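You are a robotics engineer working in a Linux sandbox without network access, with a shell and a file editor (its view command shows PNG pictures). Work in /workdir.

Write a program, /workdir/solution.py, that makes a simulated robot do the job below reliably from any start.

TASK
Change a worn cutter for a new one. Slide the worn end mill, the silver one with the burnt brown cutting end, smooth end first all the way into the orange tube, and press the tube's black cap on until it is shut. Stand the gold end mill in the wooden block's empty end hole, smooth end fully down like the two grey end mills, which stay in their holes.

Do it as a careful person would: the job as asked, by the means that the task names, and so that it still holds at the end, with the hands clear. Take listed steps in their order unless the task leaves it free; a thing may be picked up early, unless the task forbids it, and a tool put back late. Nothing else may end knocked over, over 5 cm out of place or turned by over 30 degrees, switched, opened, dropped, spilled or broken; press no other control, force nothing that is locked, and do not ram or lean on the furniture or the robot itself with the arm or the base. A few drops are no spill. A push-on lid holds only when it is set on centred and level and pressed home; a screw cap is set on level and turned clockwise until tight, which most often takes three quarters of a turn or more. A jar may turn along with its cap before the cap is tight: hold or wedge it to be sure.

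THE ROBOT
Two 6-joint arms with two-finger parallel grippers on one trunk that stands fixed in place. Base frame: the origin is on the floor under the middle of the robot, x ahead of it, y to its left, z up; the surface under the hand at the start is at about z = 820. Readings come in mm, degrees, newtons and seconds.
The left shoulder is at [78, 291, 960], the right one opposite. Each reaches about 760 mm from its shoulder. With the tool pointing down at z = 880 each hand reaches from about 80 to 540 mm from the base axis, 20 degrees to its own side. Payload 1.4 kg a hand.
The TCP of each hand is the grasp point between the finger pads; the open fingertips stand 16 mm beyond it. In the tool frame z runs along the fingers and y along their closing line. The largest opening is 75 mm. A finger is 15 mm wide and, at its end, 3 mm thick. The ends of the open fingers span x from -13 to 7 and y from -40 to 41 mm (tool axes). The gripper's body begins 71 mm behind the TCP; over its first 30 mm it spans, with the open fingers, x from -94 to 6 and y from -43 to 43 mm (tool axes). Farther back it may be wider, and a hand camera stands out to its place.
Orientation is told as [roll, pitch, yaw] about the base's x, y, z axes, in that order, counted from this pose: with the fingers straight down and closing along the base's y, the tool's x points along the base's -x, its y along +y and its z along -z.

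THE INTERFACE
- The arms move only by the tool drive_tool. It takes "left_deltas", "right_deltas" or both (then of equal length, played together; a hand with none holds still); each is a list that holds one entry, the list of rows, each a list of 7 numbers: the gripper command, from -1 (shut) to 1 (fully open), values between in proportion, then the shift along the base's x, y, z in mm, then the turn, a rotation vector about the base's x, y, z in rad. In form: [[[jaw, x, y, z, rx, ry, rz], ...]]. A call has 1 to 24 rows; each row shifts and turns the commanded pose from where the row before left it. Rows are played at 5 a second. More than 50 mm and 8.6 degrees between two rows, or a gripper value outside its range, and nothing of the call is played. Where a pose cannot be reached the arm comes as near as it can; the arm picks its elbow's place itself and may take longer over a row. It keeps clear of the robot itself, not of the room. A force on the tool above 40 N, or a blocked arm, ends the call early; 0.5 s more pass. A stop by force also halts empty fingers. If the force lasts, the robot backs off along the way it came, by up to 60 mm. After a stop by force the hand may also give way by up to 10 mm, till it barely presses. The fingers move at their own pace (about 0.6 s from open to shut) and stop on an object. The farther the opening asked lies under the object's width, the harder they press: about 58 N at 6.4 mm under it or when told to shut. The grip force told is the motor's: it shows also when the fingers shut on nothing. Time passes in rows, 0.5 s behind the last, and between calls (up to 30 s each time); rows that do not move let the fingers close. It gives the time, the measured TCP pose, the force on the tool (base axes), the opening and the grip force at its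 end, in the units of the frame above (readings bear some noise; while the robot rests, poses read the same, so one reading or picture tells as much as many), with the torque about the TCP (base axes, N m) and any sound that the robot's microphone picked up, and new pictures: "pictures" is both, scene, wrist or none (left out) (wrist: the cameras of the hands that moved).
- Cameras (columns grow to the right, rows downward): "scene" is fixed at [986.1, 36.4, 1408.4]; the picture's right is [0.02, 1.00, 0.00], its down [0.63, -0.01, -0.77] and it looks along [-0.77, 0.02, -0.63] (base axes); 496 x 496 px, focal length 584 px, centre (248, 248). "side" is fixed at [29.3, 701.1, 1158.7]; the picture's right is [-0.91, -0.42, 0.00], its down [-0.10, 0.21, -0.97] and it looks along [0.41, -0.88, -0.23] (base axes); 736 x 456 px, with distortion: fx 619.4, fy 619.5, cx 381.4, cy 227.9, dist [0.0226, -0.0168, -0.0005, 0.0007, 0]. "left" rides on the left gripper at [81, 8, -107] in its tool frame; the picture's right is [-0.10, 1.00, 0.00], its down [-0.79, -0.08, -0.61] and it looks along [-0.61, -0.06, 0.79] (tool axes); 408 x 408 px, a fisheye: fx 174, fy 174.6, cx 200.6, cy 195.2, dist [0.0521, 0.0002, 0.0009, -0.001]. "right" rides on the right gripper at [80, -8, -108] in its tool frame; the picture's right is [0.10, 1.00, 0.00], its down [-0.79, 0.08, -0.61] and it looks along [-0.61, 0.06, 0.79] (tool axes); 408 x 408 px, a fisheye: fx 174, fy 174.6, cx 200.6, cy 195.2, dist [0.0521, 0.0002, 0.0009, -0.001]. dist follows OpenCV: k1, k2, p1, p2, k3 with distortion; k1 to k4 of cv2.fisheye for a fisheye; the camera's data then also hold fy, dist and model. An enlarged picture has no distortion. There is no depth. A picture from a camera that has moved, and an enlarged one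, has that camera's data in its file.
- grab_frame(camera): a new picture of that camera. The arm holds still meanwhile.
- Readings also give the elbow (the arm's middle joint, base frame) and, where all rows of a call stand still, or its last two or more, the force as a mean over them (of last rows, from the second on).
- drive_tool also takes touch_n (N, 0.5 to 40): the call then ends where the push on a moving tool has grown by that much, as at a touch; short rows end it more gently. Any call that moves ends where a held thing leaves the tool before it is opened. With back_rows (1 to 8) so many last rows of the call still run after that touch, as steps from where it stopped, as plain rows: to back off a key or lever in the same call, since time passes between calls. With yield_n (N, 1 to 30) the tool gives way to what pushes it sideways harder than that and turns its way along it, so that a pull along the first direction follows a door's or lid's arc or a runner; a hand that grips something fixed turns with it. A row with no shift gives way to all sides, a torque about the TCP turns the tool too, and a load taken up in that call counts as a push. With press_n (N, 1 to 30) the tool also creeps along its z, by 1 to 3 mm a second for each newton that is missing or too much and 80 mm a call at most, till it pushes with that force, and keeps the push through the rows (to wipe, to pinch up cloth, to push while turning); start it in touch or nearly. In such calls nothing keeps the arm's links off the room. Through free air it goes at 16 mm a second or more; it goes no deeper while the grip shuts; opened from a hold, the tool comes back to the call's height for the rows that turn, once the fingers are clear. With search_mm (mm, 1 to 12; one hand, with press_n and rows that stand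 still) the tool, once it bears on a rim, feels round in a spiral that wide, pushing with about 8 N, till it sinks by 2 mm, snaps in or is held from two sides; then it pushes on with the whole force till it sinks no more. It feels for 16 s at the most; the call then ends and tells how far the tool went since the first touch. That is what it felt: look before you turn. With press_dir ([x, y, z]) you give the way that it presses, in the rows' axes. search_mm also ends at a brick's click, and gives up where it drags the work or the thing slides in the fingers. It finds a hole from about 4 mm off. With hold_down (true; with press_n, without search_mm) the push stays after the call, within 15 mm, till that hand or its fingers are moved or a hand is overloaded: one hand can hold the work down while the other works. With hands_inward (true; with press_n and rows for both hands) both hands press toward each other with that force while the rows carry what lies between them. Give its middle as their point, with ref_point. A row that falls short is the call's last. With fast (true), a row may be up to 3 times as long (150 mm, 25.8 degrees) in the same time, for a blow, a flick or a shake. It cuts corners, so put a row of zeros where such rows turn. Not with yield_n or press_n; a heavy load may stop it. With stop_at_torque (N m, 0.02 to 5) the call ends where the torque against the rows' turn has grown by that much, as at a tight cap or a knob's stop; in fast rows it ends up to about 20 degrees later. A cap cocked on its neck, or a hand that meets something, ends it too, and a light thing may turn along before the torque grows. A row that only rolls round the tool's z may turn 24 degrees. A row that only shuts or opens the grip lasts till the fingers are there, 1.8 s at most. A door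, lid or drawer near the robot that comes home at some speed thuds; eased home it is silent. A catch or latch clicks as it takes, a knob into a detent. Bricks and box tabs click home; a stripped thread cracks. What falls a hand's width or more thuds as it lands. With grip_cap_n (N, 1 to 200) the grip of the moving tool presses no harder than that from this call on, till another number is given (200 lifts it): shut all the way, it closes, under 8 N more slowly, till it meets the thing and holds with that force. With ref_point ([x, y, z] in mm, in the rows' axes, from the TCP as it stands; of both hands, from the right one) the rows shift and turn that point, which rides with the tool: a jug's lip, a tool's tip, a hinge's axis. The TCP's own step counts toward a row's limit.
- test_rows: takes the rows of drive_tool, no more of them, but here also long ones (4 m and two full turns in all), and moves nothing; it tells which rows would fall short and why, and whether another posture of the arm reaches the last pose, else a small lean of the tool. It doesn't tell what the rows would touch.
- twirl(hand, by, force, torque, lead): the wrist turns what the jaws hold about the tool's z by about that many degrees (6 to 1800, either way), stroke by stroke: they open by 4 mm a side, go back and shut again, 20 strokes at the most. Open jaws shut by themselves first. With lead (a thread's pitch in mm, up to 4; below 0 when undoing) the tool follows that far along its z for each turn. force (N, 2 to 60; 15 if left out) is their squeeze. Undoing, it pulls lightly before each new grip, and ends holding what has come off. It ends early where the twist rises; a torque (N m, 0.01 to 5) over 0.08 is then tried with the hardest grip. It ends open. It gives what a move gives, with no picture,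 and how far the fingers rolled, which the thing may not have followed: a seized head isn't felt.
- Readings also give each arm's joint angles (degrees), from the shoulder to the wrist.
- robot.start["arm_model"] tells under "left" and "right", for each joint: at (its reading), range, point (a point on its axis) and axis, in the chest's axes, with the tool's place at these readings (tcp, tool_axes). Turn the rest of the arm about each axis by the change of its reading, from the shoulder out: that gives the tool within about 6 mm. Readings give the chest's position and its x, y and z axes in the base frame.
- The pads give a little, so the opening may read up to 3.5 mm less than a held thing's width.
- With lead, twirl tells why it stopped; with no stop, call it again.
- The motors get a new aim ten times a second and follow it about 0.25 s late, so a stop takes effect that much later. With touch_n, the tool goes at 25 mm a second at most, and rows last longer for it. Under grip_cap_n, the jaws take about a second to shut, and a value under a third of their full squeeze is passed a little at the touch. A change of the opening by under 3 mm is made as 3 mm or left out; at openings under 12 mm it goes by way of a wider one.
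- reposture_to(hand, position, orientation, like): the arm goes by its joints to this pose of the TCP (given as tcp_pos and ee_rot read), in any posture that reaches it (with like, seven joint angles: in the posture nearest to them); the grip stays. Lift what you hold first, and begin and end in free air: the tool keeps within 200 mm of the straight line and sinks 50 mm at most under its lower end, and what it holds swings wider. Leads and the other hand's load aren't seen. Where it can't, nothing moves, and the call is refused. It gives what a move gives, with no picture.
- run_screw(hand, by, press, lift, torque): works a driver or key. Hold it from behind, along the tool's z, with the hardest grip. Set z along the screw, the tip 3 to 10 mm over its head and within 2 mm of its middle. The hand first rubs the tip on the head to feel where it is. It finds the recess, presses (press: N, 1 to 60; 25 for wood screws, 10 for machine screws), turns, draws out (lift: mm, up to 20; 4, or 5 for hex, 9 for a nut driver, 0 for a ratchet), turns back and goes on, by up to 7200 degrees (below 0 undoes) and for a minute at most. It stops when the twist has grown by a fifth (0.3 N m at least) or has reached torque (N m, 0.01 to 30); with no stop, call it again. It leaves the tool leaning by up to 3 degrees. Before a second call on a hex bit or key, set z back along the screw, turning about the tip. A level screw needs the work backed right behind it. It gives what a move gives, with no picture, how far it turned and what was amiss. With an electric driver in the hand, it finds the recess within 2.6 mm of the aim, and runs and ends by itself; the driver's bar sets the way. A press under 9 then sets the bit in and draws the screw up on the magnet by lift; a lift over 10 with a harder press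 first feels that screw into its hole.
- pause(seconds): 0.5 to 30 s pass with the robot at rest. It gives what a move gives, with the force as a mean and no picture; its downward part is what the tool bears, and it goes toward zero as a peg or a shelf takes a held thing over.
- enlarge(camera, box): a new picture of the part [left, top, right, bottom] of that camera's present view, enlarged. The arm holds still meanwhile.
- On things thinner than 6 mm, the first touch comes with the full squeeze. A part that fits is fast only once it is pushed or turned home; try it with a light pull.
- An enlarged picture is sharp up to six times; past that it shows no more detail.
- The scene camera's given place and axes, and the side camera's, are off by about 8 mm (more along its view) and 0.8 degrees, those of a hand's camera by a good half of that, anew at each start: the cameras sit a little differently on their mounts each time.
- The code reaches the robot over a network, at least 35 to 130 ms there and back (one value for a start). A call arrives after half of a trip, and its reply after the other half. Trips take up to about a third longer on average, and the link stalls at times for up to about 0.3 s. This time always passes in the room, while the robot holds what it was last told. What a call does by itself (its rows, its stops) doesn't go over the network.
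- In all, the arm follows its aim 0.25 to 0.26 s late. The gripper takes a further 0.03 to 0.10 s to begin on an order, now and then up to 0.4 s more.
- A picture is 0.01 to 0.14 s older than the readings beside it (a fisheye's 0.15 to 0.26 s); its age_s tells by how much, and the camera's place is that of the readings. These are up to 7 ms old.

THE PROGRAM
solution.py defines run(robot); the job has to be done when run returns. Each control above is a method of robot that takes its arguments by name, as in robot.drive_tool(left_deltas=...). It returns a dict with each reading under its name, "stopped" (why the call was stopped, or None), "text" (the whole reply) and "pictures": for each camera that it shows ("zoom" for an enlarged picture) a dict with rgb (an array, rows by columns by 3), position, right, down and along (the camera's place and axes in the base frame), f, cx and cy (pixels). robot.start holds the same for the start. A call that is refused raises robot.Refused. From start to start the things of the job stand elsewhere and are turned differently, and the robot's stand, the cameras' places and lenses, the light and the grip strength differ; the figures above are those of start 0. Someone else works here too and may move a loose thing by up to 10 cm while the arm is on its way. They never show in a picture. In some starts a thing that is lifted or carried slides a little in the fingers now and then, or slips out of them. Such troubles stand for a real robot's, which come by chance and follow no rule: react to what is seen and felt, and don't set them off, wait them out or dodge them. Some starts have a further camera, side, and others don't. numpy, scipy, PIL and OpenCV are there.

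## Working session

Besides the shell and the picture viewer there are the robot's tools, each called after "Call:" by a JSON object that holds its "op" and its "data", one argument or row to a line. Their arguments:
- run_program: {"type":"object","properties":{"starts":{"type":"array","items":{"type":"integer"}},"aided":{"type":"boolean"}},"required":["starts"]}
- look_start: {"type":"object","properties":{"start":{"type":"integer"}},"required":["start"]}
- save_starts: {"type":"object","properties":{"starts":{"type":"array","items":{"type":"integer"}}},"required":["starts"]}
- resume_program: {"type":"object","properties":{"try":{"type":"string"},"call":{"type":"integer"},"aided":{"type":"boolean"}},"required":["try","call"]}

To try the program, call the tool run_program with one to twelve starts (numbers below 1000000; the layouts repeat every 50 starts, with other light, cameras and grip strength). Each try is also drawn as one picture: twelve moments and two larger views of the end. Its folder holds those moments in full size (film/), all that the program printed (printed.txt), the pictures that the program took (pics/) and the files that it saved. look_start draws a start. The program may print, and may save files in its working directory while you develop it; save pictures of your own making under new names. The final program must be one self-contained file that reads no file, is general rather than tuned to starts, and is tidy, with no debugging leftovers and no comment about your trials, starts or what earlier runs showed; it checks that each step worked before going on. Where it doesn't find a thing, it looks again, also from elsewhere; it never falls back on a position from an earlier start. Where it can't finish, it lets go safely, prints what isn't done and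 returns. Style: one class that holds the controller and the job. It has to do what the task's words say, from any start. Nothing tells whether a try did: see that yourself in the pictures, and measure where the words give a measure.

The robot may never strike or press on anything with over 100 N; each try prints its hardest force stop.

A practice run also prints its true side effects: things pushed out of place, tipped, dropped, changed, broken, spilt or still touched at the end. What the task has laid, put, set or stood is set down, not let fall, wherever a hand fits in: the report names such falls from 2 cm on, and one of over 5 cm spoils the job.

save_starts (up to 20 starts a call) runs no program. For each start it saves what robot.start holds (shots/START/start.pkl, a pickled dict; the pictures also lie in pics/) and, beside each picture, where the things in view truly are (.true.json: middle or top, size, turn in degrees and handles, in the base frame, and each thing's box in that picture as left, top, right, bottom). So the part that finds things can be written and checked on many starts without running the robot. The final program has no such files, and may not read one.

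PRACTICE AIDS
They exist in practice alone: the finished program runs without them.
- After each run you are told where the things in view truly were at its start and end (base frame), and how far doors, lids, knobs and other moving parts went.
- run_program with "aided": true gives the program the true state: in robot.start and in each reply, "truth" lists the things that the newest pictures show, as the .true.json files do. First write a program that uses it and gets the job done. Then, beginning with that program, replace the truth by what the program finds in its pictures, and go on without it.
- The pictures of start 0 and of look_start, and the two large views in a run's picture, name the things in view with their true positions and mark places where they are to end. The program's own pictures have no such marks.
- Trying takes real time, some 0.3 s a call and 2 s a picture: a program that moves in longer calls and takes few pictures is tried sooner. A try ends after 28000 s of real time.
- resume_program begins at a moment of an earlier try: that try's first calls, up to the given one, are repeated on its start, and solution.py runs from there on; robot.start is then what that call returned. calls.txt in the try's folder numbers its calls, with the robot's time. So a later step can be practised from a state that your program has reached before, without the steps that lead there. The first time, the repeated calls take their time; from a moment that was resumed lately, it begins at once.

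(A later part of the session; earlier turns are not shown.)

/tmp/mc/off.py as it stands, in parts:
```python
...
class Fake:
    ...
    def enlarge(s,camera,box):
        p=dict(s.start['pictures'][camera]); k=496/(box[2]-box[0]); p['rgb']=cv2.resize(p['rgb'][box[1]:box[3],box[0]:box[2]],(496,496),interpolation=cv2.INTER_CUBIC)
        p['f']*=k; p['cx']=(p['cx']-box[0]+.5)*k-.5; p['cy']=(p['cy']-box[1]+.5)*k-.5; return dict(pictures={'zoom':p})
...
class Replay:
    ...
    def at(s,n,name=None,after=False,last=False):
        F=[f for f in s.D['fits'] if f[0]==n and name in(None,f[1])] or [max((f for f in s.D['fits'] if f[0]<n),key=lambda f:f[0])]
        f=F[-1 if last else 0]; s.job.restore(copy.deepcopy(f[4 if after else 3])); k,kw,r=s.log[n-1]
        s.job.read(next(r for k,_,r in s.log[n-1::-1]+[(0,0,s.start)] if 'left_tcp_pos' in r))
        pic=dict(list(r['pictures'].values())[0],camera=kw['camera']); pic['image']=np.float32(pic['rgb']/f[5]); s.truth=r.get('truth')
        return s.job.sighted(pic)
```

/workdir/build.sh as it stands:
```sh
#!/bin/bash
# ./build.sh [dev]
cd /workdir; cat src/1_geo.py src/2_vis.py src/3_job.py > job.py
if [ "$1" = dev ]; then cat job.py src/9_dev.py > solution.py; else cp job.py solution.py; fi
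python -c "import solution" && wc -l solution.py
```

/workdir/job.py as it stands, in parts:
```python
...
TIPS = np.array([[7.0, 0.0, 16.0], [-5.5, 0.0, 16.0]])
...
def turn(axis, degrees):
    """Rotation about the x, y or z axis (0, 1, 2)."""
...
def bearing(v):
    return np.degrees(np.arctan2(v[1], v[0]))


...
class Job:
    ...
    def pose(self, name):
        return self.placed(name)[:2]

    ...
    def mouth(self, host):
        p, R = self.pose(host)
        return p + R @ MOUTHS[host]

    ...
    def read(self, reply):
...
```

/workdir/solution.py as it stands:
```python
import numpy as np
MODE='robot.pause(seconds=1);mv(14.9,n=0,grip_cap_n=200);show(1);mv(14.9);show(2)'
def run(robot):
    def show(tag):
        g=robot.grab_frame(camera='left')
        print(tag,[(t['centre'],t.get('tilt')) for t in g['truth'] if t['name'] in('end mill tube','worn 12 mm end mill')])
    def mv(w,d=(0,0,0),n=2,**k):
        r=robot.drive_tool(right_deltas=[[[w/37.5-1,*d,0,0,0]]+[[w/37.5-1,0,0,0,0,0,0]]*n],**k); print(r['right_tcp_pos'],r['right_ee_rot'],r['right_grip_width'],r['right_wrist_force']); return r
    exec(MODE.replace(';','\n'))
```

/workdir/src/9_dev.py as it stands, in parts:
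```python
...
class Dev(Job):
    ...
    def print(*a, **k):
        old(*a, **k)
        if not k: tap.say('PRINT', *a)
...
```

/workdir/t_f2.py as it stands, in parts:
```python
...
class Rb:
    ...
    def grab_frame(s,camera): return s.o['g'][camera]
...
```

```bash
cd /workdir && ./build.sh && wc -l solution.py && diff solution.py old/solution_v7.py && echo same; grep -n "def stow_worn_mill" -A48 src/3_job.py; grep -n "def push" -A32 src/3_job.py; grep -n "def release" -A32 src/3_job.py
```

```text
1680 solution.py
1680 solution.py
same
1177:    def stow_worn_mill(self):
1178-        if self.bodies['worn'].holder == 'tube':
1179-            return
1180-        hand = self.insert('worn')
1181-        # The mill's last drop would rock the light tube, so the fingers' ends hold its rim down meanwhile.
1182-        self.push(hand, TIPS[0], (0, 0.7, 1.5))
1183-        self.release(hand, widenings=[4])
1184-        if not self.tube_filled():
1185-            self.ground('worn', known=False)
1186-            raise Setback('the worn mill is not seen in the tube')
1187-
1188-    def shut_tube(self):
1189-        cap = self.bodies['cap']
1190-        if cap.holder != 'tube':
1191-            hand = self.fetch('cap')
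1192-            self.snapped = False
1193-            self.engage(hand, 'cap')
1194-            self.press(hand, cap.p + CAP_HEIGHT * cap.R[:, 2])
1195-            self.release(hand)
1196-        elif not self.snapped:
1197-            self.press_with_fingertips()
1198-        if self.depth('cap') < CAP_SEAT - 4 or not self.snapped:
1199-            raise Setback('the cap did not snap shut')
1200-
1201-    def stand_gold_mill(self):
1202-        if self.bodies['gold'].holder != 'block':
1203-            self.release(self.insert('gold'))
1204-        if self.depth('gold') < HOLE_DEPTH - 2.5:
1205-            raise Setback('the gold mill is not fully down')
1206-
1207-    def clear_hands(self):
1208-        """Lays down what a hand holds, and parks both hands."""
1209-        for hand, arm in self.arms.items():
1210-            if not arm.load and not arm.opening:
1211-                self.open_to(hand, 48, grip_cap_n=200)
1212-            self.rise(hand)
1213-        for hand in sorted(SIDE, key=lambda hand: bool(self.arms[hand].load)):
1214-            if self.arms[hand].load:
1215-                self.survey('scene')
1216-                self.lay(hand, *self.bare_spot(self.arms[hand].load, self.arms[hand].grip)[1])
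1217-            self.park(hand)
1218-
1219-    def persist(self, step, look=True):
1220-        """Does a step; after a setback the hands are cleared, the things sought anew, and the step begun again."""
1221-        for attempt in range(10):
1222-            try:
1223-                if attempt and look:
1224-                    self.clear_hands()
1225-                    self.search()
1097:    def push(self, hand, tip, forces):
1098-        """Pushes straight down with a point of the tool, with one force after another, unless the cap snaps shut.
1099-
1100-        Gives the aim at which the push would end."""
1101-        arm, (p, R) = self.arms[hand], self.pose(hand)
1102-        start, across = p + R @ tip, np.zeros(3)
1103-        for force in forces:
1104-            p, axes = self.pose(hand)
1105-            now = p + axes @ tip
1106-            drift = (now - start) * [1, 1, 0]
1107-            if self.snapped or np.linalg.norm(drift) > 12:
1108-                break
1109-            across -= 0.06 * drift
1110-            q = self.joints(hand, now - drift - R @ tip, R)
1111-            self.play(hand, [q + arm.sag + preload(hand, self.posture(hand), now, across - force * UP)], rest=1)
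1112-        return self.joints(hand, np.append(start[:2], now[2]) - R @ tip, R) + arm.sag
1113-
1114-    def press(self, hand, tip):
1115-        """Presses the cap home with a point of the tool, and eases off again."""
1116-        at_rest = self.push(hand, tip, (1, 2, 3, *range(4, 28, 2)))
1117-        self.play(hand, np.linspace(self.arms[hand].aim, at_rest, 7)[1:])
1118-
1119-    def press_with_fingertips(self):
1120-        """Presses the cap home from above with shut fingers."""
1121-        top = self.pose('cap')[0] + CAP_HEIGHT * UP
1122-        plans = []
1123-        for hand, tilt in itertools.product(SIDE, range(8, 50, 2)):
1124-            R = leaning(bearing(top - root(hand)), tilt)
1125-            p = top - R @ TIPS[0]
1126-            lever = abs(np.degrees(jacobian(hand, inverse(hand, p, R), top)[2, 3]))
1127-            plans.append((min(self.joint_room(hand, p + 25 * UP, R), 10) * 20 - lever, hand, tilt))
1128-        _, hand, tilt = max(plans)
1129-        arm, R = self.arms[hand], leaning(bearing(top - root(hand)), tilt)
1070:    def release(self, hand, widenings=(5, 10, 18)):
1071-        """Lets go of a thing in its host, and lifts the hand away."""
1072-        arm = self.arms[hand]
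1073-        name, width, arm.load = arm.load, arm.width, None
1074-        self.seat(name)
1075-        for more in widenings:
1076-            self.open_to(hand, width + more, grip_cap_n=200)
1077-        p, R = self.pose(hand)
1078-        self.glide(hand, p + 25 * UP, R, 5)
1079-        self.rise(hand)
1080-
1081-    def insert(self, name):
1082-        """Fetches a mill and lowers it smooth end first into its host, as far as the fingers can go. Gives the hand."""
1083-        hand, held, host = self.fetch(name), self.bodies[name], HOSTS[name]
1084-        self.engage(hand, name)
1085-        heading = bearing(self.pose(hand)[1][:, 1]) - 90
1086-        for _ in range(3):
1087-            p, R = self.pose(hand)
1088-            headroom = p[2] + (TIPS @ R[2]).min() - self.mouth(host)[2] - 2
1089-            depth = min(DEPTHS[name], self.sunk(name) + headroom)
1090-            if self.sunk(name) > depth - 1.5:
1091-                break
1092-            self.glide(hand, *upright_pose(held.p, held.R, self.mouth(host) - depth * UP, heading), 4)
1093-        if self.sunk(name) < 0.6 * DEPTHS[name]:
1094-            raise Setback(f'the {name} sticks in the {host}')
1095-        return hand
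1096-
1097-    def push(self, hand, tip, forces):
1098-        """Pushes straight down with a point of the tool, with one force after another, unless the cap snaps shut.
1099-
1100-        Gives the aim at which the push would end."""
1101-        arm, (p, R) = self.arms[hand], self.pose(hand)
1102-        start, across = p + R @ tip, np.zeros(3)
```

```bash
cd /workdir && cat probe_rel.py; sed -n 1,70p src/1_geo.py; grep -n "def insert" -A75 src/3_job.py
```

```text
import numpy as np
MODE='@MODE@'
def run(robot):
    def show(tag):
        g=robot.grab_frame(camera='left')
        print(tag,[(t['centre'],t.get('tilt')) for t in g['truth'] if t['name'] in('end mill tube','worn 12 mm end mill')])
    def mv(w,d=(0,0,0),n=2,**k):
        r=robot.drive_tool(right_deltas=[[[w/37.5-1,*d,0,0,0]]+[[w/37.5-1,0,0,0,0,0,0]]*n],**k); print(r['right_tcp_pos'],r['right_ee_rot'],r['right_grip_width'],r['right_wrist_force']); return r
    exec(MODE.replace(';','\n'))
"""Stows a worn end mill in its tube, shuts the tube, and stands the new end mill in the block.

One Kalman filter holds the poses of the things and the cameras and the errors of the arms' joints. It is fed by
fitting the things' outlines to the pictures, and every move is planned from it. Lengths are in mm, angles in degrees.
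"""
import collections
import contextlib
import copy
import itertools
from types import SimpleNamespace

import cv2
import numpy as np
from scipy.spatial.transform import Rotation

# The arms. Stiffness is in N m per degree; play is how far a joint's true angle wanders about its reading.
SIDE = {'left': 1, 'right': -1}
OTHER = {'left': 'right', 'right': 'left'}
LOWER, UPPER = np.array([-148, -88, 32, -88, 20, -118]), np.array([173, 118, 165, 88, 160, 118])
STIFFNESS = np.radians([80, 80, 80, 5, 5, 5])
PLAY = np.array([0.25, 0.3, 0.3, 0.4, 0.4, 0.5])
DITHER = (-1.6, 1.35, -1.2, 1.05, -0.9, 0.75, -0.6, 0.45, -0.3, 0.15, 0)
UP, DOWN_POSE = np.array([0.0, 0.0, 1.0]), np.diag([-1.0, 1.0, -1.0])

# A hand in its tool's axes: the fingers' ends, and boxes round the body, rail, wrist, camera bar and camera.
TIPS = np.array([[7.0, 0.0, 16.0], [-5.5, 0.0, 16.0]])
HAND = np.array([[[-94, -45, -101], [6, 45, -71]], [[-70, -70, -112], [-18, 70, -85]],
                 [[-80, -38, -270], [-8, 38, -71]], [[-8, -20, -140], [80, 20, -112]],
                 [[62, -26, -128], [98, 26, -90]]], float)
CORNERS = np.array([corner for box in HAND for corner in itertools.product(*box.T)])

# The bench and the things. A thing's own frame has its origin in its foot (a mill's smooth end) and z along it.
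TABLE, TRAVEL = 820.0, 950.0
BENCH = np.array([[270.0, -400.0], [850.0, 400.0]])
RACK = np.array([[300.0, 340.0, TABLE], [1000.0, 900.0, 1190.0]])  # The room that the tool rack may take up.
MILL_RADIUS, MILL_LENGTH, SHANK, MILL_WEIGHT = 6.0, 83.0, 43.0, 0.65
TUBE_RADIUS, TUBE_BORE, TUBE_HEIGHT, TUBE_FLOOR = 11.9, 9.0, 92.0, 4.0
CAP_RADIUS, CAP_HEIGHT, CAP_SEAT = 16.0, 18.0, 15.0
BLOCK, HOLES, HOLE_RADIUS, HOLE_DEPTH = np.array([160.0, 44.0, 36.0]), (-57.0, -19.0, 19.0, 57.0), 6.9, 28.0
MILLS = ('gold', 'worn')
SIZES = {'cap': (CAP_RADIUS, CAP_HEIGHT), 'tube': (TUBE_RADIUS, TUBE_HEIGHT), 'block': (24.0, BLOCK[0]),
         'gold': (MILL_RADIUS, MILL_LENGTH), 'worn': (MILL_RADIUS, MILL_LENGTH)}
HOSTS = {'worn': 'tube', 'cap': 'tube', 'gold': 'block'}
DEPTHS = {'worn': TUBE_HEIGHT - TUBE_FLOOR, 'cap': CAP_SEAT, 'gold': HOLE_DEPTH}
MOUTHS = {'tube': TUBE_HEIGHT * UP, 'block': np.array([HOLES[0], 0, BLOCK[2]])}

# How the colour inside an edge differs from the colour outside it.
WARM, DARK, LIGHT, ANY = (0.75, 0.2, -0.95), (-0.58, -0.58, -0.58), (0.75, 0.6, 0.2), (0.0, 0.0, 0.0)

# The share of a body's outline that has to be found in a picture.
PROOF = {'worn': 0.5, 'gold': 0.5, 'tube': 0.5, 'block': 0.5, 'cap': 0.62, 'left fingers': 0.7, 'right fingers': 0.7}


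def unit(v):
    return v / (np.linalg.norm(v, axis=-1, keepdims=True) + 1e-12)


def ramp(x, low, high):
    return np.clip((x - low) / (high - low), 0, 1)


def turn(axis, degrees):
    """Rotation about the x, y or z axis (0, 1, 2)."""
    c, s = np.cos(np.radians(degrees)), np.sin(np.radians(degrees))
    i, j = (axis + 1) % 3, (axis + 2) % 3
    R = np.eye(3)
    R[i, i], R[i, j], R[j, i], R[j, j] = c, -s, s, c
    return R


1081:    def insert(self, name):
1082-        """Fetches a mill and lowers it smooth end first into its host, as far as the fingers can go. Gives the hand."""
1083-        hand, held, host = self.fetch(name), self.bodies[name], HOSTS[name]
1084-        self.engage(hand, name)
1085-        heading = bearing(self.pose(hand)[1][:, 1]) - 90
1086-        for _ in range(3):
1087-            p, R = self.pose(hand)
1088-            headroom = p[2] + (TIPS @ R[2]).min() - self.mouth(host)[2] - 2
1089-            depth = min(DEPTHS[name], self.sunk(name) + headroom)
1090-            if self.sunk(name) > depth - 1.5:
1091-                break
1092-            self.glide(hand, *upright_pose(held.p, held.R, self.mouth(host) - depth * UP, heading), 4)
1093-        if self.sunk(name) < 0.6 * DEPTHS[name]:
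1094-            raise Setback(f'the {name} sticks in the {host}')
1095-        return hand
1096-
1097-    def push(self, hand, tip, forces):
1098-        """Pushes straight down with a point of the tool, with one force after another, unless the cap snaps shut.
1099-
1100-        Gives the aim at which the push would end."""
1101-        arm, (p, R) = self.arms[hand], self.pose(hand)
1102-        start, across = p + R @ tip, np.zeros(3)
1103-        for force in forces:
1104-            p, axes = self.pose(hand)
1105-            now = p + axes @ tip
1106-            drift = (now - start) * [1, 1, 0]
1107-            if self.snapped or np.linalg.norm(drift) > 12:
1108-                break
1109-            across -= 0.06 * drift
1110-            q = self.joints(hand, now - drift - R @ tip, R)
1111-            self.play(hand, [q + arm.sag + preload(hand, self.posture(hand), now, across - force * UP)], rest=1)
1112-        return self.joints(hand, np.append(start[:2], now[2]) - R @ tip, R) + arm.sag
1113-
1114-    def press(self, hand, tip):
1115-        """Presses the cap home with a point of the tool, and eases off again."""
1116-        at_rest = self.push(hand, tip, (1, 2, 3, *range(4, 28, 2)))
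1117-        self.play(hand, np.linspace(self.arms[hand].aim, at_rest, 7)[1:])
1118-
1119-    def press_with_fingertips(self):
1120-        """Presses the cap home from above with shut fingers."""
1121-        top = self.pose('cap')[0] + CAP_HEIGHT * UP
1122-        plans = []
1123-        for hand, tilt in itertools.product(SIDE, range(8, 50, 2)):
1124-            R = leaning(bearing(top - root(hand)), tilt)
1125-            p = top - R @ TIPS[0]
1126-            lever = abs(np.degrees(jacobian(hand, inverse(hand, p, R), top)[2, 3]))
1127-            plans.append((min(self.joint_room(hand, p + 25 * UP, R), 10) * 20 - lever, hand, tilt))
1128-        _, hand, tilt = max(plans)
1129-        arm, R = self.arms[hand], leaning(bearing(top - root(hand)), tilt)
1130-        self.park(OTHER[hand])
1131-        arm.opening = 50
1132-        self.travel(hand, top + 35 * UP - R @ TIPS[0], R)
1133-        self.watch(OTHER[hand], top)
1134-        arm.opening = 0
1135-        for height in (22, 14):
1136-            self.depth('cap')
1137-            self.settle(hand, self.pose('cap')[0] + (CAP_HEIGHT + height) * UP - R @ TIPS[0], R)
1138-        self.depth('cap')
1139-        top = self.pose('cap')[0] + CAP_HEIGHT * UP
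1140-        self.glide(hand, top + UP - R @ TIPS[0], R, 2)
1141-        self.press(hand, TIPS[0])
1142-        self.glide(hand, top + 25 * UP - R @ TIPS[0], R, 5)
1143-
1144-    def depth(self, name):
1145-        """Measures how deep the cap or the gold mill sits in its host."""
1146-        host = HOSTS[name]
1147-        self.unsettle(host, 2, 0.5)
1148-        self.loosen(name, [0.3, 0.3, 1, 0.7, 0.7, 0])
1149-        pictures = self.views(self.mouth(host) + (15 if host == 'block' else -35) * UP, 72)
1150-        seen = {part for picture in pictures for part in (host, name) if self.recognise(picture, part)}
1151-        if len(seen) < 2:
1152-            self.ground(name, known=False)
1153-            raise Setback(f'the {name} is not seen in the {host}')
1154-        return self.sunk(name)
1155-
1156-    # ----- The job -----
```

```bash
cd /workdir && ls; grep -n "rim down" old/src_v*/3_job.py | cut -c1-60; ls tries 2>/dev/null | tr '\n' ' ' | cut -c1-3000
```

```text
a.png
armerr.pkl
b.png
base_exp.py
build.sh
c.png
dev.py
fingers.pkl
job.py
kin.py
kin2.py
lg.py
m0.png
m1.png
mc.pkl
mkprobe.py
mont.py
mounts.pkl
moved.txt
off.py
old
pics
plot.py
probe_rel.py
runs
s1.txt
s2.txt
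shots
solution.py
src
start0
summ.py
t_arm.py
t_arm2.py
t_calls.py
t_dir.py
t_f2.py
t_f3.py
t_fcol.py
t_fill.py
t_fing.py
t_fit.py
t_loc.py
t_mask.py
t_mc.py
t_mc2.py
t_mc3.py
t_mc4.py
t_moves.py
t_picks.py
t_picks2.py
t_plan.py
t_press.py
t_refit.py
t_rel.py
t_rel2.py
t_scene.py
t_sweep.py
t_w.py
t_watch.py
t_x.py
t_y.py
t_z.py
tr.sh
v.py
w.py
old/src_v3/3_job.py:1057:        # The mill's last drop woul
old/src_v4/3_job.py:1063:        # The mill's last drop woul
old/src_v5/3_job.py:1153:        # The mill's last drop woul
old/src_v5b/3_job.py:1153:        # The mill's last drop wou
old/src_v6/3_job.py:1169:        # The mill's last drop woul
old/src_v7/3_job.py:1181:        # The mill's last drop woul
```

```bash
cd /workdir && ls runs | tr '\n' ' ' | cut -c1-4000; echo; cat t_rel.py | head -40; cat t_rel2.py | head -40; grep -n "def stow_worn_mill" -A14 old/src_v2/3_job.py;  grep -n "def release" -A14 old/src_v2/3_job.py
```

```text
003_start0 004_start0 005_start0 005_start1 007_start0 008_start3 009_start3 010_start3 011_start3 012_start3 013_start3 014_start3 015_start0 015_start1 018_start28 019_start0 019_start13 019_start25 019_start4 020_start3 021_start0 021_start3 022_start0 022_start9 023_start0 023_start22 023_start9 024_start20 024_start9 025_start11 025_start17 025_start18 025_start23 025_start25 025_start4 025_start5 025_start6 026_start1 026_start11 026_start13 026_start14 026_start17 026_start18 026_start19 026_start21 026_start23 026_start26 026_start4 026_start5 027_start21 028_start21 029_start21 030_start13 031_start21 032_start10 032_start12 032_start15 032_start16 032_start2 032_start21 032_start24 032_start27 032_start28 032_start3 032_start7 032_start8 033_start53 033_start62 033_start65 033_start77 033_start78 034_start29 034_start50 034_start54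 034_start56 034_start59 034_start64 034_start68 034_start70 034_start72 034_start73 034_start75 034_start76 035_start101 035_start105 035_start111 035_start113 035_start117 035_start119 035_start152 035_start157 035_start160 035_start166 035_start171 035_start174 036_start200 036_start203 036_start209 036_start214 036_start222 036_start226 037_start101 037_start105 037_start119 037_start157 037_start200 037_start203 037_start214 037_start252 037_start258 037_start270 037_start271 037_start275 038_start30 038_start31 038_start32 038_start33 038_start34 038_start35 038_start36 038_start37 038_start38 038_start39 039_start102 039_start106 039_start109 039_start113 039_start117 039_start120 039_start122 039_start123 039_start125 039_start127 039_start31 039_start81 040_start280 040_start282 040_start283 040_start284 040_start285 040_start286 040_start287 040_start288 040_start289 040_start304 040_start311 040_start326 041_start285 041_start400 041_start405 041_start412 041_start418 041_start421 041_start424 041_start429 041_start433 041_start436 041_start438 041_start72 042_start501 042_start503 042_start507 042_start508 042_start510 042_start513 042_start515 042_start516 042_start519 042_start520 042_start525 042_start534 043_start515 044_start515 045_start515 046_start515 047_start515 

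from off import *
for d in sorted(sum([glob.glob(f'runs/{a}*') for a in sys.argv[1:]],[])):
    if not glob.glob(d+'/trace.txt'): continue
    T=open(d+'/trace.txt').read(); m=re.findall(r"\[(\d+) \d+s\] DIP worn True",T)
    if not m: continue
    R=Replay(d[5:]); n=int(m[-1])
    def tr(rng,name):
        for k in rng:
            for t in R.log[k][2].get('truth',[]) if R.log[k][2].get('pictures') else []:
                if t['name']==TRUE[name]: return t
    a,b=tr(range(n,0,-1),'tube'),tr(range(n,len(R.log)),'tube')
    k=next(k for k in range(n,len(R.log)) if R.log[k][1].get('grip_cap_n')==200); h='left' if 'left_deltas' in R.log[k][1] else 'right'
    P=[np.array(R.log[i][2][h+'_tcp_pos']) for i in (k-1,k,k+1)]
    if a and b: print(d[5:],'moved',np.array(b['centre'])-a['centre'],'turn',b.get('turn',0)-a.get('turn',0),h[0],'call',k,'tilt',R.log[k][2][h+'_ee_rot'][1],'spring',P[1]-P[0],P[2]-P[1])
from off import *
for d in sorted(sum([glob.glob(f'runs/{a}*') for a in sys.argv[1:]],[])):
    if not glob.glob(d+'/trace.txt'): continue
    T=open(d+'/trace.txt').read(); m=re.findall(r"\[(\d+) \d+s\] DIP worn True",T)
    if not m: continue
    R=Replay(d[5:]); n=int(m[-1])
    k=next(k for k in range(n,len(R.log)) if R.log[k][1].get('grip_cap_n')==200); h='left' if 'left_deltas' in R.log[k][1] else 'right'
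    f=max((f for f in R.D['fits'] if f[0]<n),key=lambda f:f[0]); R.at(f[0],after=True,last=True); j=R.job
    tw=next(t for i in range(f[0]-1,0,-1) for t in (R.log[i][2].get('truth') or []) if t['name']==TRUE['worn'])
    dz=j.middle('worn')[2]-tw['centre'][2]
    j.read(R.log[k-1][2]); p,A=j.pose(h); tips=p+TIPS@A.T-j.mouth('tube'); foot,B=j.pose('worn')
    print(d[5:],'corner',(tips[0]@turn(2,bearing(A[:,2]))).round(1),'sunk',round(j.sunk('worn'),1),'bel-true z',round(dz,1),'foot',((foot-j.mouth('tube'))@turn(2,bearing(A[:,2])))[:2],'slant',round(np.degrees(np.arccos(B[2,2])),1),'Fz',R.log[k-1][2][h+'_wrist_force'][2])
924:    def stow_worn_mill(self):
925-        if self.bodies['worn'].holder != 'tube':
926-            self.insert('worn', 'tube', TUBE_HEIGHT - TUBE_FLOOR)
927-
928-    def shut_tube(self):
929-        cap = self.bodies['cap']
930-        if cap.holder != 'tube':
931-            hand = self.fetch('cap', 'tube')
932-            self.snapped = False
933-            self.engage(hand, 'cap', 'tube')
934-            self.press(hand, cap.p + CAP_HEIGHT * cap.R[:, 2])
935-            self.release(hand, 'tube')
936-            cap.p, cap.R = (TUBE_HEIGHT - CAP_SEAT + 1) * UP, np.eye(3)
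937-        elif not self.snapped:
938-            self.press_with_fingertips()
822:    def release(self, hand, host):
823-        arm = self.arms[hand]
824-        width = arm.width
825-        self.let_be(hand, host)
826-        for more in (5, 10, 18):
827-            self.open_to(hand, width + more, grip_cap_n=200)
828-        p, R = self.pose(hand)
829-        self.glide(hand, p + 25 * UP, R, 5)
830-        self.rise(hand)
831-
832-    def insert(self, name, host, depth):
833-        """Fetches a mill, lowers it smooth end first into its host and lets it go."""
834-        hand = self.fetch(name, host)
835-        self.engage(hand, name, host)
836-        held = self.bodies[name]
```

```bash
cd /workdir && timeout 500 python3 t_rel.py 015 019 020 021 022 023 024 025 026 2>&1 | cut -c1-170 | tail -40; echo; timeout 500 python3 t_rel.py 027 028 029 030 031 032 033 2>&1 | cut -c1-170 | tail -30; ls runs/042_start515
```

```text
020_start3 moved [7. 3. 0.] turn 0 r call 117 tilt -58.7 spring [0.2 0.1 0.2] [1.  0.2 1.1]
021_start0 moved [0. 0. 0.] turn 0 l call 115 tilt -65.1 spring [ 3.  -2.4  4.5] [ 0.4 -0.3  0.5]
021_start3 moved [0. 0. 0.] turn 0 l call 91 tilt -67.1 spring [ 1.6 -0.8  2.5] [ 1.4 -1.6  3.3]
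023_start0 moved [0. 0. 0.] turn 0 r call 105 tilt -57.8 spring [2.4 1.8 3.3] [0.9 0.6 0.8]
023_start22 moved [0. 0. 0.] turn 0 l call 103 tilt -63.1 spring [ 1.8 -1.   2.5] [ 1.7 -0.7  2.3]
023_start9 moved [0. 0. 0.] turn 0 l call 98 tilt -58.5 spring [ 1.6 -1.2  1.8] [0.1 0.2 0. ]
024_start20 moved [0. 0. 0.] turn 0 r call 110 tilt -68.4 spring [2.  2.2 4.6] [0.1 0.  0. ]
024_start9 moved [0. 0. 0.] turn 0 l call 100 tilt -59.3 spring [ 3.4 -1.5  3.7] [-0.2 -0.3 -0.1]
025_start11 moved [0. 0. 0.] turn 0 l call 103 tilt -55.0 spring [-0.1  0.  -0.6] [0.  0.  0.1]
025_start17 moved [0. 0. 0.] turn 0 r call 80 tilt -70.0 spring [0.4 0.8 1.2] [0.4 0.  0.5]
025_start18 moved [0. 0. 0.] turn 0 l call 122 tilt -72.9 spring [ 2.2 -1.6  5.5] [ 0.8 -0.3  1.3]
025_start23 moved [0. 0. 0.] turn 0 l call 107 tilt -60.7 spring [ 2.8 -2.   3.7] [ 0.7 -0.8  1.7]
025_start25 moved [0. 0. 0.] turn 0 l call 102 tilt -69.4 spring [ 1.6 -0.5  2.5] [ 2.1 -1.9  5.1]
025_start4 moved [0. 0. 0.] turn 0 l call 176 tilt -67.0 spring [ 3.  -2.3  5.6] [-0.1 -0.5  0.5]
025_start5 moved [ 0. 10.  0.] turn 0 l call 106 tilt -61.4 spring [ 0.4 -0.2  0.5] [ 1.3 -1.2  2.4]
025_start6 moved [0. 0. 0.] turn 0 l call 99 tilt -56.4 spring [0.3 0.  0. ] [ 1.8 -1.   2.3]
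026_start1 moved [ 0. -2.  0.] turn 0 r call 136 tilt -62.4 spring [3.5 1.3 4.8] [0.6 0.4 0.9]
026_start11 moved [0. 0. 0.] turn 0 r call 152 tilt -51.0 spring [1.  0.9 1.1] [ 0.2 -0.3  0.1]
026_start13 moved [0. 0. 0.] turn 0 l call 184 tilt -73.0 spring [ 2.1 -2.   5.1] [-0.1 -0.2  0.1]
026_start14 moved [0. 0. 0.] turn 0 r call 120 tilt -68.1 spring [2.2 1.3 3.6] [1.  1.5 2.7]
026_start17 moved [0. 0. 0.] turn 0 r call 141 tilt -61.2 spring [3.4 2.9 5.1] [ 0.7 -0.3  0.4]
026_start18 moved [0. 0. 0.] turn 0 l call 161 tilt -71.4 spring [ 2.  -1.6  4.7] [-0.1 -0.2  0. ]
026_start19 moved [0. 0. 0.] turn 0 l call 103 tilt -63.2 spring [ 2.3 -2.1  3.4] [ 0.1 -0.7  0.8]
026_start21 moved [ 62. -53. -34.] turn 0 l call 103 tilt -70.1 spring [ 1.7 -1.5  3.2] [ 1.4 -1.7  4. ]
026_start23 moved [0. 0. 0.] turn 0 l call 301 tilt -60.3 spring [ 3.3 -2.8  4.6] [ 0.9 -0.8  1.1]
026_start26 moved [0. 0. 0.] turn 0 l call 120 tilt -59.2 spring [ 3.6 -1.9  4.5] [-0.3 -0.5  0. ]
026_start4 moved [0. 0. 0.] turn 0 l call 101 tilt -61.5 spring [ 2.1 -1.8  3.6] [ 0.9 -1.2  1.3]
026_start5 moved [0. 0. 0.] turn 0 l call 105 tilt -61.9 spring [ 1.8 -1.9  3.1] [ 1.7 -1.7  3.1]

Traceback (most recent call last):
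  File "/workdir/t_rel.py", line 13, in <module>
    P=[np.array(R.log[i][2][h+'_tcp_pos']) for i in (k-1,k,k+1)]
                ~~~~~~~~~~~^^^^^^^^^^^^^^
KeyError: 'right_tcp_pos'
calls.txt
film
film.png
pics
printed.txt
solution.py
```

```bash
cd /workdir && cat off.py | head -70; sed -n 138,150p runs/042_start515/calls.txt | cut -c1-220; ls runs/041_start400
```

```text
import pickle,json,time,glob,sys,re
from job import *
np.set_printoptions(precision=1,suppress=True,linewidth=220)
TRUE={'tube':'end mill tube','cap':'tube cap','block':'end mill block','worn':'worn 12 mm end mill','gold':'12 mm end mill'}
def tile(ims,cols,size,out='a.png'):
    ims=[cv2.resize(i,(size,size),interpolation=cv2.INTER_AREA if i.shape[0]>size else cv2.INTER_CUBIC) for i in ims]
    while len(ims)%cols: ims.append(np.zeros_like(ims[0]))
    cv2.imwrite(out,np.vstack([np.hstack(ims[i:i+cols]) for i in range(0,len(ims),cols)])[...,::-1])
class Fake:
    def __init__(s,i):
        s.start=pickle.load(open(f'shots/{i}/start.pkl','rb')); s.true={}
        for f in glob.glob(f'shots/{i}/pics/*.true.json'):
            J=json.load(open(f)); J=J if isinstance(J,list) else J['things']
            for t in J:
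                if t['name']=='fourth block hole': s.true['block']=np.array(t['top'])+[0,57,10]
                for k,n in TRUE.items():
                    if t['name']==n and (k!='gold' or t['tilt']>80): s.true[k]=np.array(t['centre'])
    def grab_frame(s,camera): return dict(pictures={camera:s.start['pictures'][camera]})
    def enlarge(s,camera,box):
        p=dict(s.start['pictures'][camera]); k=496/(box[2]-box[0]); p['rgb']=cv2.resize(p['rgb'][box[1]:box[3],box[0]:box[2]],(496,496),interpolation=cv2.INTER_CUBIC)
        p['f']*=k; p['cx']=(p['cx']-box[0]+.5)*k-.5; p['cy']=(p['cy']-box[1]+.5)*k-.5; return dict(pictures={'zoom':p})
STARTS=list(range(30))+list(range(50,70))
def true_job(i):
    r=Fake(i); j=Job(r)
    for k,c in r.true.items(): j.put(k,None,*resting(k,c,{'block':90,'gold':180,'worn':180}.get(k,0)),np.zeros(6)); j.bodies[k].known=True
    j.front=j.obstacles()[1:,0].min()
    return j
def drawn(j,pic,names,k=2):
    im=cv2.resize(pic['rgb'],None,fx=k,fy=k,interpolation=cv2.INTER_CUBIC); j.sighted(pic)
    for n in names:
        e,_=j.edges(pic,n); p,R=j.pose(n)
        for a in project(pic,(p+e[:,:3]@R.T-pic['eye'])@pic['axes']): cv2.circle(im,tuple(((a+.5)*k*4-2).astype(int)),5,(0,255,0),-1,cv2.LINE_AA,2)
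    return im
class Replay:
    "a logged run"
    def __init__(s,run):
        s.D=pickle.load(open((glob.glob(f'runs/{run}/log.pkl') or glob.glob(f'runs/{run}*/log.pkl'))[0],'rb')); s.start=s.D['start']; s.log=s.D['log']
        s.job=Job(s)
    def grab_frame(s,camera): return next(r for k,kw,r in s.log if k=='grab_frame' and kw['camera']==camera)
    def at(s,n,name=None,after=False,last=False):
        F=[f for f in s.D['fits'] if f[0]==n and name in(None,f[1])] or [max((f for f in s.D['fits'] if f[0]<n),key=lambda f:f[0])]
        f=F[-1 if last else 0]; s.job.restore(copy.deepcopy(f[4 if after else 3])); k,kw,r=s.log[n-1]
        s.job.read(next(r for k,_,r in s.log[n-1::-1]+[(0,0,s.start)] if 'left_tcp_pos' in r))
        pic=dict(list(r['pictures'].values())[0],camera=kw['camera']); pic['image']=np.float32(pic['rgb']/f[5]); s.truth=r.get('truth')
        return s.job.sighted(pic)
138 269.0 s drive_tool
139 270.0 s drive_tool
140 271.0 s drive_tool
141 271.9 s drive_tool
142 272.9 s drive_tool
143 276.9 s drive_tool
144 277.9 s drive_tool
145 278.9 s drive_tool
146 279.8 s drive_tool
147 281.0 s drive_tool
148 283.2 s drive_tool
149 284.6 s drive_tool
150 289.9 s drive_tool
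calls.txt
film
film.png
log.pkl
pics
printed.txt
solution.py
trace.txt
```

```bash
cd /workdir && cat > t_rel3.py <<'E'
from off import *
for d in sorted(sum([glob.glob(f'runs/{a}*') for a in sys.argv[1:]],[])):
  try:
    if not glob.glob(d+'/trace.txt'): continue
    T=open(d+'/trace.txt').read(); m=re.findall(r"\[(\d+) \d+s\] DIP worn True",T)
    if not m: continue
    R=Replay(d[5:]); n=int(m[-1])
    k=next(k for k in range(n,len(R.log)) if R.log[k][1].get('grip_cap_n')==200); h='left' if 'left_deltas' in R.log[k][1] else 'right'
    f=max((f for f in R.D['fits'] if f[0]<n),key=lambda f:f[0]); R.at(f[0],after=True,last=True); j=R.job
    out=[]
    for i in (k-4,k-1,k):
        j.read(R.log[i][2]); p,A=j.pose(h); out.append((p+TIPS[0]@A.T-j.mouth('tube'))@turn(2,bearing(A[:,2])))
    t0=j.pose('tube')[0]
    f=[f for f in R.D['fits'] if f[0]>k and f[1]=='tube'][:3][-1]; R.at(f[0],'tube',after=True); t1=j.pose('tube')[0]
    print(d[5:].replace('start',''),h[0],'tilt %2.0f'%np.degrees(np.arccos(-A[2,2])),'corner',out[0],'push',out[1]-out[0],'open',out[2]-out[1],'tube %.1f'%np.linalg.norm((t1-t0)[:2]))
  except Exception as e: print(d,repr(e)[:60])
E
timeout 560 python3 t_rel3.py 037 039 040 041 2>&1 | cut -c1-130
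```

```text
037_101 r tilt 58 corner [-5.6  0.7  1.6] push [-0.8 -0.  -1.2] open [-2.   0.1 -2. ] tube 3.1
037_105 l tilt 59 corner [-2.5 -2.9  3.2] push [-1.2 -0.5 -1.3] open [-0.  -0.1  0.2] tube 0.1
037_119 l tilt 60 corner [-3.5  0.1  2.9] push [-1.5 -1.  -1. ] open [ 0.9 -0.   1.5] tube 1.7
037_157 l tilt 69 corner [-0.5  0.5  3.3] push [-2.   0.  -3.5] open [0.3 0.  0.2] tube 0.8
037_200 r tilt 60 corner [-0.9  1.2  1.5] push [-1.1 -0.5 -1.2] open [ 0.  -0.1  0. ] tube 1.2
037_203 r tilt 63 corner [-1.2 -0.2  3.1] push [-2.4 -0.3 -3.4] open [0.3 0.1 0.2] tube 2.3
037_214 r tilt 59 corner [-5.4 -0.1  1.7] push [-1.1 -0.4 -1.1] open [ 0.1 -0.3  0.3] tube 1.8
037_252 l tilt 69 corner [ 1.8 -0.2  1.1] push [-0.9 -0.5 -1.6] open [0.6 0.3 1. ] tube 1.4
037_258 l tilt 64 corner [-1.7  1.2  2.3] push [-1.3 -0.1 -1.7] open [0.1 0.5 0.1] tube 0.5
037_270 r tilt 59 corner [-2.9 -0.9  2.3] push [-1.4 -0.  -1.4] open [ 0.  -0.   0.2] tube 2.3
037_271 l tilt 69 corner [1.8 0.8 1.1] push [-0.6  0.6 -1.6] open [ 0.1 -0.2  0.2] tube 1.0
037_275 l tilt 58 corner [-3.  -0.3  1.9] push [-1.1 -0.3 -0.9] open [-2.7  1.  -2.7] tube 0.7
039_102 l tilt 68 corner [-0.5 -1.   1.3] push [-0.9 -0.1 -1.9] open [0.4 0.7 0.9] tube 3.6
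039_106 l tilt 59 corner [-3.7 -0.6  2.5] push [-1.1  0.5 -0.9] open [-0.1 -0.1  0. ] tube 1.7
039_109 r tilt 59 corner [-3.6  0.6  1.3] push [-0.8 -0.3 -1.2] open [-2.1  0.1 -1.9] tube 1.2
039_113 r tilt 69 corner [-1.   0.7  1.2] push [-0.8  1.  -1.3] open [-0.8 -0.5 -1.3] tube 0.4
039_117 r tilt 58 corner [-3.3 -0.1  2. ] push [-1.2 -0.4 -0.8] open [ 0.1 -0.2  0. ] tube 1.3
039_120 l tilt 69 corner [-1.   0.1  2.4] push [-1.7 -0.2 -2.4] open [ 0.6 -0.4  0.8] tube 1.0
039_122 r tilt 59 corner [-4.3 -0.2  1.8] push [-0.8  0.3 -1.4] open [-0.2  0.4  0.1] tube 1.3
039_123 r tilt 58 corner [-2.1 -0.6  1.1] push [-1.2 -0.2 -1.3] open [-1.6 -0.3 -1.5] tube 1.2
039_125 l tilt 63 corner [-3.4  0.5  1.2] push [-1.  -0.6 -1.1] open [-1.7  0.2 -2. ] tube 0.7
039_127 r tilt 56 corner [-4.6  0.6  1.3] push [-1.1 -0.3 -1.1] open [0.3 0.1 0. ] tube 1.6
039_31 r tilt 63 corner [-2.  -0.9  2.2] push [-1.3 -0.  -2.2] open [-1.5 -0.1 -1.6] tube 0.8
039_81 r tilt 60 corner [-2.2  0.3  3.1] push [-2.2 -0.7 -2.6] open [0.  0.5 0.2] tube 1.7
040_280 l tilt 65 corner [-2.3 -0.   1.8] push [-0.6 -0.3 -1.3] open [ 0.  -0.4  1. ] tube 2.7
040_282 r tilt 59 corner [-1.8  0.3  2.4] push [-0.9 -0.9 -0.9] open [ 0.2 -0.5  0.7] tube 0.5
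040_283 l tilt 69 corner [-0.6 -0.4  1.4] push [-0.6 -0.8 -1.5] open [-1.3  0.2 -2. ] tube 1.4
040_284 r tilt 59 corner [-3.3  0.5  2.5] push [-1.7  0.1 -1.7] open [-0.1  0.5  0. ] tube 0.8
040_286 r tilt 58 corner [-4.7  0.9  2.1] push [-1.5  1.1 -1.7] open [ 0.2 -0.3  0.3] tube 0.6
040_287 r tilt 60 corner [-3.7 -0.2  1.4] push [-0.8  0.  -1.1] open [-0.  -0.1  0.3] tube 0.8
040_288 r tilt 58 corner [-4.3  0.1  2.6] push [-1.9  0.1 -2.3] open [-1.7  0.  -1.5] tube 0.6
040_289 r tilt 57 corner [-1.9  0.7  1.1] push [-1.  -0.  -0.8] open [0.1 0.2 0. ] tube 0.9
040_304 l tilt 59 corner [-2.5 -0.9  3.1] push [-1.6 -1.1 -2. ] open [-0.1  0.6 -0.1] tube 0.1
040_311 r tilt 57 corner [-2.5  0.   1.2] push [-0.9 -0.6 -1. ] open [-3.6 -0.  -3.4] tube 1.1
040_326 r tilt 55 corner [-5.  -0.8  0.5] push [-1.  -0.3 -0.6] open [-3.7 -0.3 -3.3] tube 1.3
041_285 r tilt 56 corner [-4.1  0.7  1.1] push [-1.5  0.1 -1.4] open [ 0. -0.  0.] tube 0.6
041_400 r tilt 57 corner [-1.9  1.2  3.3] push [-2.5 -0.6 -2.2] open [-0.3  0.2 -0.2] tube 3.7
041_405 r tilt 55 corner [-2.9 -0.   3. ] push [-2.6 -0.  -2.4] open [0.1 0.2 0.2] tube 1.7
041_412 r tilt 58 corner [-4.4  0.3  1.2] push [-0.7 -0.7 -1.2] open [ 0.2 -0.2  0.1] tube 2.0
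041_418 r tilt 59 corner [-3.9  0.3  0.7] push [-0.9 -0.1 -1.3] open [-0.4  0.   0. ] tube 0.7
041_421 l tilt 70 corner [-0.4  0.   1.5] push [-0.6  0.6 -1.1] open [ 0.  -0.3  0.2] tube 2.1
041_424 r tilt 59 corner [-3.1 -1.3  1.3] push [-0.9  0.6 -1.7] open [ 0.1 -0.1  0.1] tube 1.3
041_429 r tilt 59 corner [-3.3  1.7  1.7] push [-1.   0.1 -0.9] open [0.2 0.1 0.1] tube 0.6
041_433 l tilt 69 corner [ 0.6 -0.   2.9] push [-1.8 -0.2 -2.9] open [-1.1 -0.2 -1.8] tube 1.9
041_436 r tilt 59 corner [-4.7 -0.8  1.7] push [-1.   1.4 -1. ] open [ 0.1 -0.6  0. ] tube 0.5
041_438 r tilt 69 corner [-0.4 -1.   2.4] push [-1.9  0.2 -3. ] open [-1.  -0.6 -1.9] tube 1.8
041_72 l tilt 56 corner [-3.1 -0.1  3. ] push [-2.5  1.  -2.4] open [ 0.3 -0.3  0.2] tube 0.6
```

```bash
cd /workdir && cat > solution.py <<'E'
import numpy as np, cv2
def run(robot):
    ims=[]
    def show(tag):
        row=[]
        for cam in ('left','scene','right'):
            g=robot.grab_frame(camera=cam)
            T=[t for t in g['truth'] if t['name']=='end mill tube']
            if cam=='left': print(tag,[(t['centre'],t.get('tilt')) for t in g['truth'] if t['name'] in('end mill tube','worn 12 mm end mill')])
            if not T: row.append(np.zeros((400,400,3),np.uint8)); continue
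            l,t,r,b=T[0]['box']; w=max(r-l,16)*1.5; cx=(l+r)/2; cy=t+0.25*(r-l)
            z=robot.enlarge(camera=cam,box=[int(cx-w),int(cy-w),int(cx+w),int(cy+w)])['pictures']['zoom']['rgb']
            row.append(cv2.resize(z,(400,400)))
        ims.append(np.hstack(row))
    def mv(w,d=(0,0,0),n=2,**k):
        r=robot.drive_tool(right_deltas=[[[w/37.5-1,*d,0,0,0]]+[[w/37.5-1,0,0,0,0,0,0]]*n],**k); print(r['right_tcp_pos'],r['right_ee_rot'],r['right_grip_width'],r['right_wrist_force']); return r
    print(robot.start['right_tcp_pos'],robot.start['right_grip_width'])
    show(0); mv(14.9,n=0,grip_cap_n=200); show(1)
    cv2.imwrite('rim.png',np.vstack(ims)[...,::-1])
E
```

```text
(no output)
```

Call:
{"op": "resume_program", "data": {
  "try": "042_start515",
  "call": 146,
  "aided": true
}}

```text
start 515: the program crashed; ended at 280 s after 1 calls; force stops 0; side effects: worn mill is still touched; tube is still touched; picture: runs/048_start515/film.png
truly, at the start (base frame, mm): worn 12 mm end mill middle [344.0, 100.0, 826.0], turned -90.0 degrees; tube top [430.0, 3.0, 824.0], turned 74.0 degrees; end mill tube middle [430.0, 3.0, 866.0], turned 74.0 degrees; 12 mm end mill middle [458.0, 150.0, 826.0], turned -90.0 degrees; fourth block hole top [620.0, 63.0, 828.0], turned -90.0 degrees; tube cap middle [360.0, 10.0, 829.0], turned -90.0 degrees; tool holder middle [362.0, 503.0, 1087.0], turned -90.0 degrees; 12 mm end mill middle [620.0, 177.0, 869.0], turned -90.0 degrees; 12 mm end mill middle [620.0, 101.0, 869.0], turned -50.0 degrees; collet nut middle [620.0, 320.0, 927.0], turned -90.0 degrees; end mill block middle [620.0, 120.0, 838.0], turned -90.0 degrees; tool holder middle [449.0, 511.0, 1082.0], turned -90.0 degrees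; collet chuck middle [620.0, 320.0, 882.0], turned -90.0 degrees; collet middle [626.0, -140.0, 844.0], turned -90.0 degrees; collet middle [626.0, -192.0, 844.0], turned -90.0 degrees; tool holder middle [554.0, 517.0, 1090.0], turned -90.0 degrees
truly, at the end (base frame, mm): worn 12 mm end mill middle [429.0, 1.0, 886.0], turned -127.0 degrees; tube top [430.0, 3.0, 824.0], turned 74.0 degrees; end mill tube middle [430.0, 3.0, 866.0], turned 74.0 degrees; 12 mm end mill middle [458.0, 150.0, 826.0], turned -90.0 degrees; fourth block hole top [620.0, 63.0, 828.0], turned -90.0 degrees; tube cap middle [360.0, 10.0, 829.0], turned -90.0 degrees; 12 mm end mill middle [620.0, 101.0, 869.0], turned -50.0 degrees; end mill block middle [620.0, 120.0, 838.0], turned -90.0 degrees; collet middle [626.0, -140.0, 844.0], turned -90.0 degrees; 12 mm end mill middle [620.0, 177.0, 869.0], turned -90.0 degrees; collet middle [626.0, -192.0, 844.0], turned -90.0 degrees; collet middle [676.0, -140.0, 844.0], turned -90.0 degrees; collet tray middle [650.0, -190.0, 829.0], turned -88.0 degrees; collet nut middle [620.0, 320.0, 927.0], turned -90.0 degrees; collet middle [626.0, -244.0, 844.0], turned -90.0 degrees; tool holder middle [362.0, 503.0, 1087.0], turned -90.0 degrees
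[430.3, -15.3, 906.2] 10.9
0 [([429.0, 1.0, 886.0], 0), ([430.0, 3.0, 866.0], 0)]
Traceback (most recent call last):
  File "solution.py", line 18, in run
    show(0); mv(14.9,n=0,grip_cap_n=200); show(1)
    ~~~~^^^
  File "solution.py", line 11, in show
    l,t,r,b=T[0]['box']; w=max(r-l,16)*1.5; cx=(l+r)/2; cy=t+0.25*(r-l)
            ~~~~^^^^^^^
KeyError: 'box'
```

```bash
cd /workdir && cat > solution.py <<'E'
import numpy as np, cv2
def run(robot):
    ims=[]
    def show(tag):
        row=[]
        for cam in ('left','scene','right'):
            g=robot.grab_frame(camera=cam); P=g['pictures'][cam]
            if cam=='left': print(tag,[(t['centre'],t.get('tilt')) for t in g['truth'] if t['name'] in('end mill tube','worn 12 mm end mill')])
            d=np.array([430,3,912.])-P['position']; v=np.array([d@P['right'],d@P['down'],d@P['along']]); r=np.hypot(*v[:2]); th=np.arctan2(r,v[2])
            k=P['f']*(np.tan(th) if cam=='scene' else th*(1+.052*th*th))/r; cx,cy=P['cx']+k*v[0],P['cy']+k*v[1]; w=max(P['f']*32/np.linalg.norm(d),25)
            z=robot.enlarge(camera=cam,box=[int(cx-w),int(cy-w),int(cx+w),int(cy+w)])['pictures']['zoom']['rgb']
            row.append(cv2.resize(z,(400,400)))
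        ims.append(np.hstack(row))
    def mv(w,d=(0,0,0),n=2,**k):
        r=robot.drive_tool(right_deltas=[[[w/37.5-1,*d,0,0,0]]+[[w/37.5-1,0,0,0,0,0,0]]*n],**k); print(r['right_tcp_pos'],r['right_ee_rot'],r['right_grip_width'],r['right_wrist_force']); return r
    print(robot.start['right_tcp_pos'],robot.start['right_grip_width'])
    show(0); mv(14.9,n=0,grip_cap_n=200); show(1)
    cv2.imwrite('rim.png',np.vstack(ims)[...,::-1])
E
```

```text
(no output)
```

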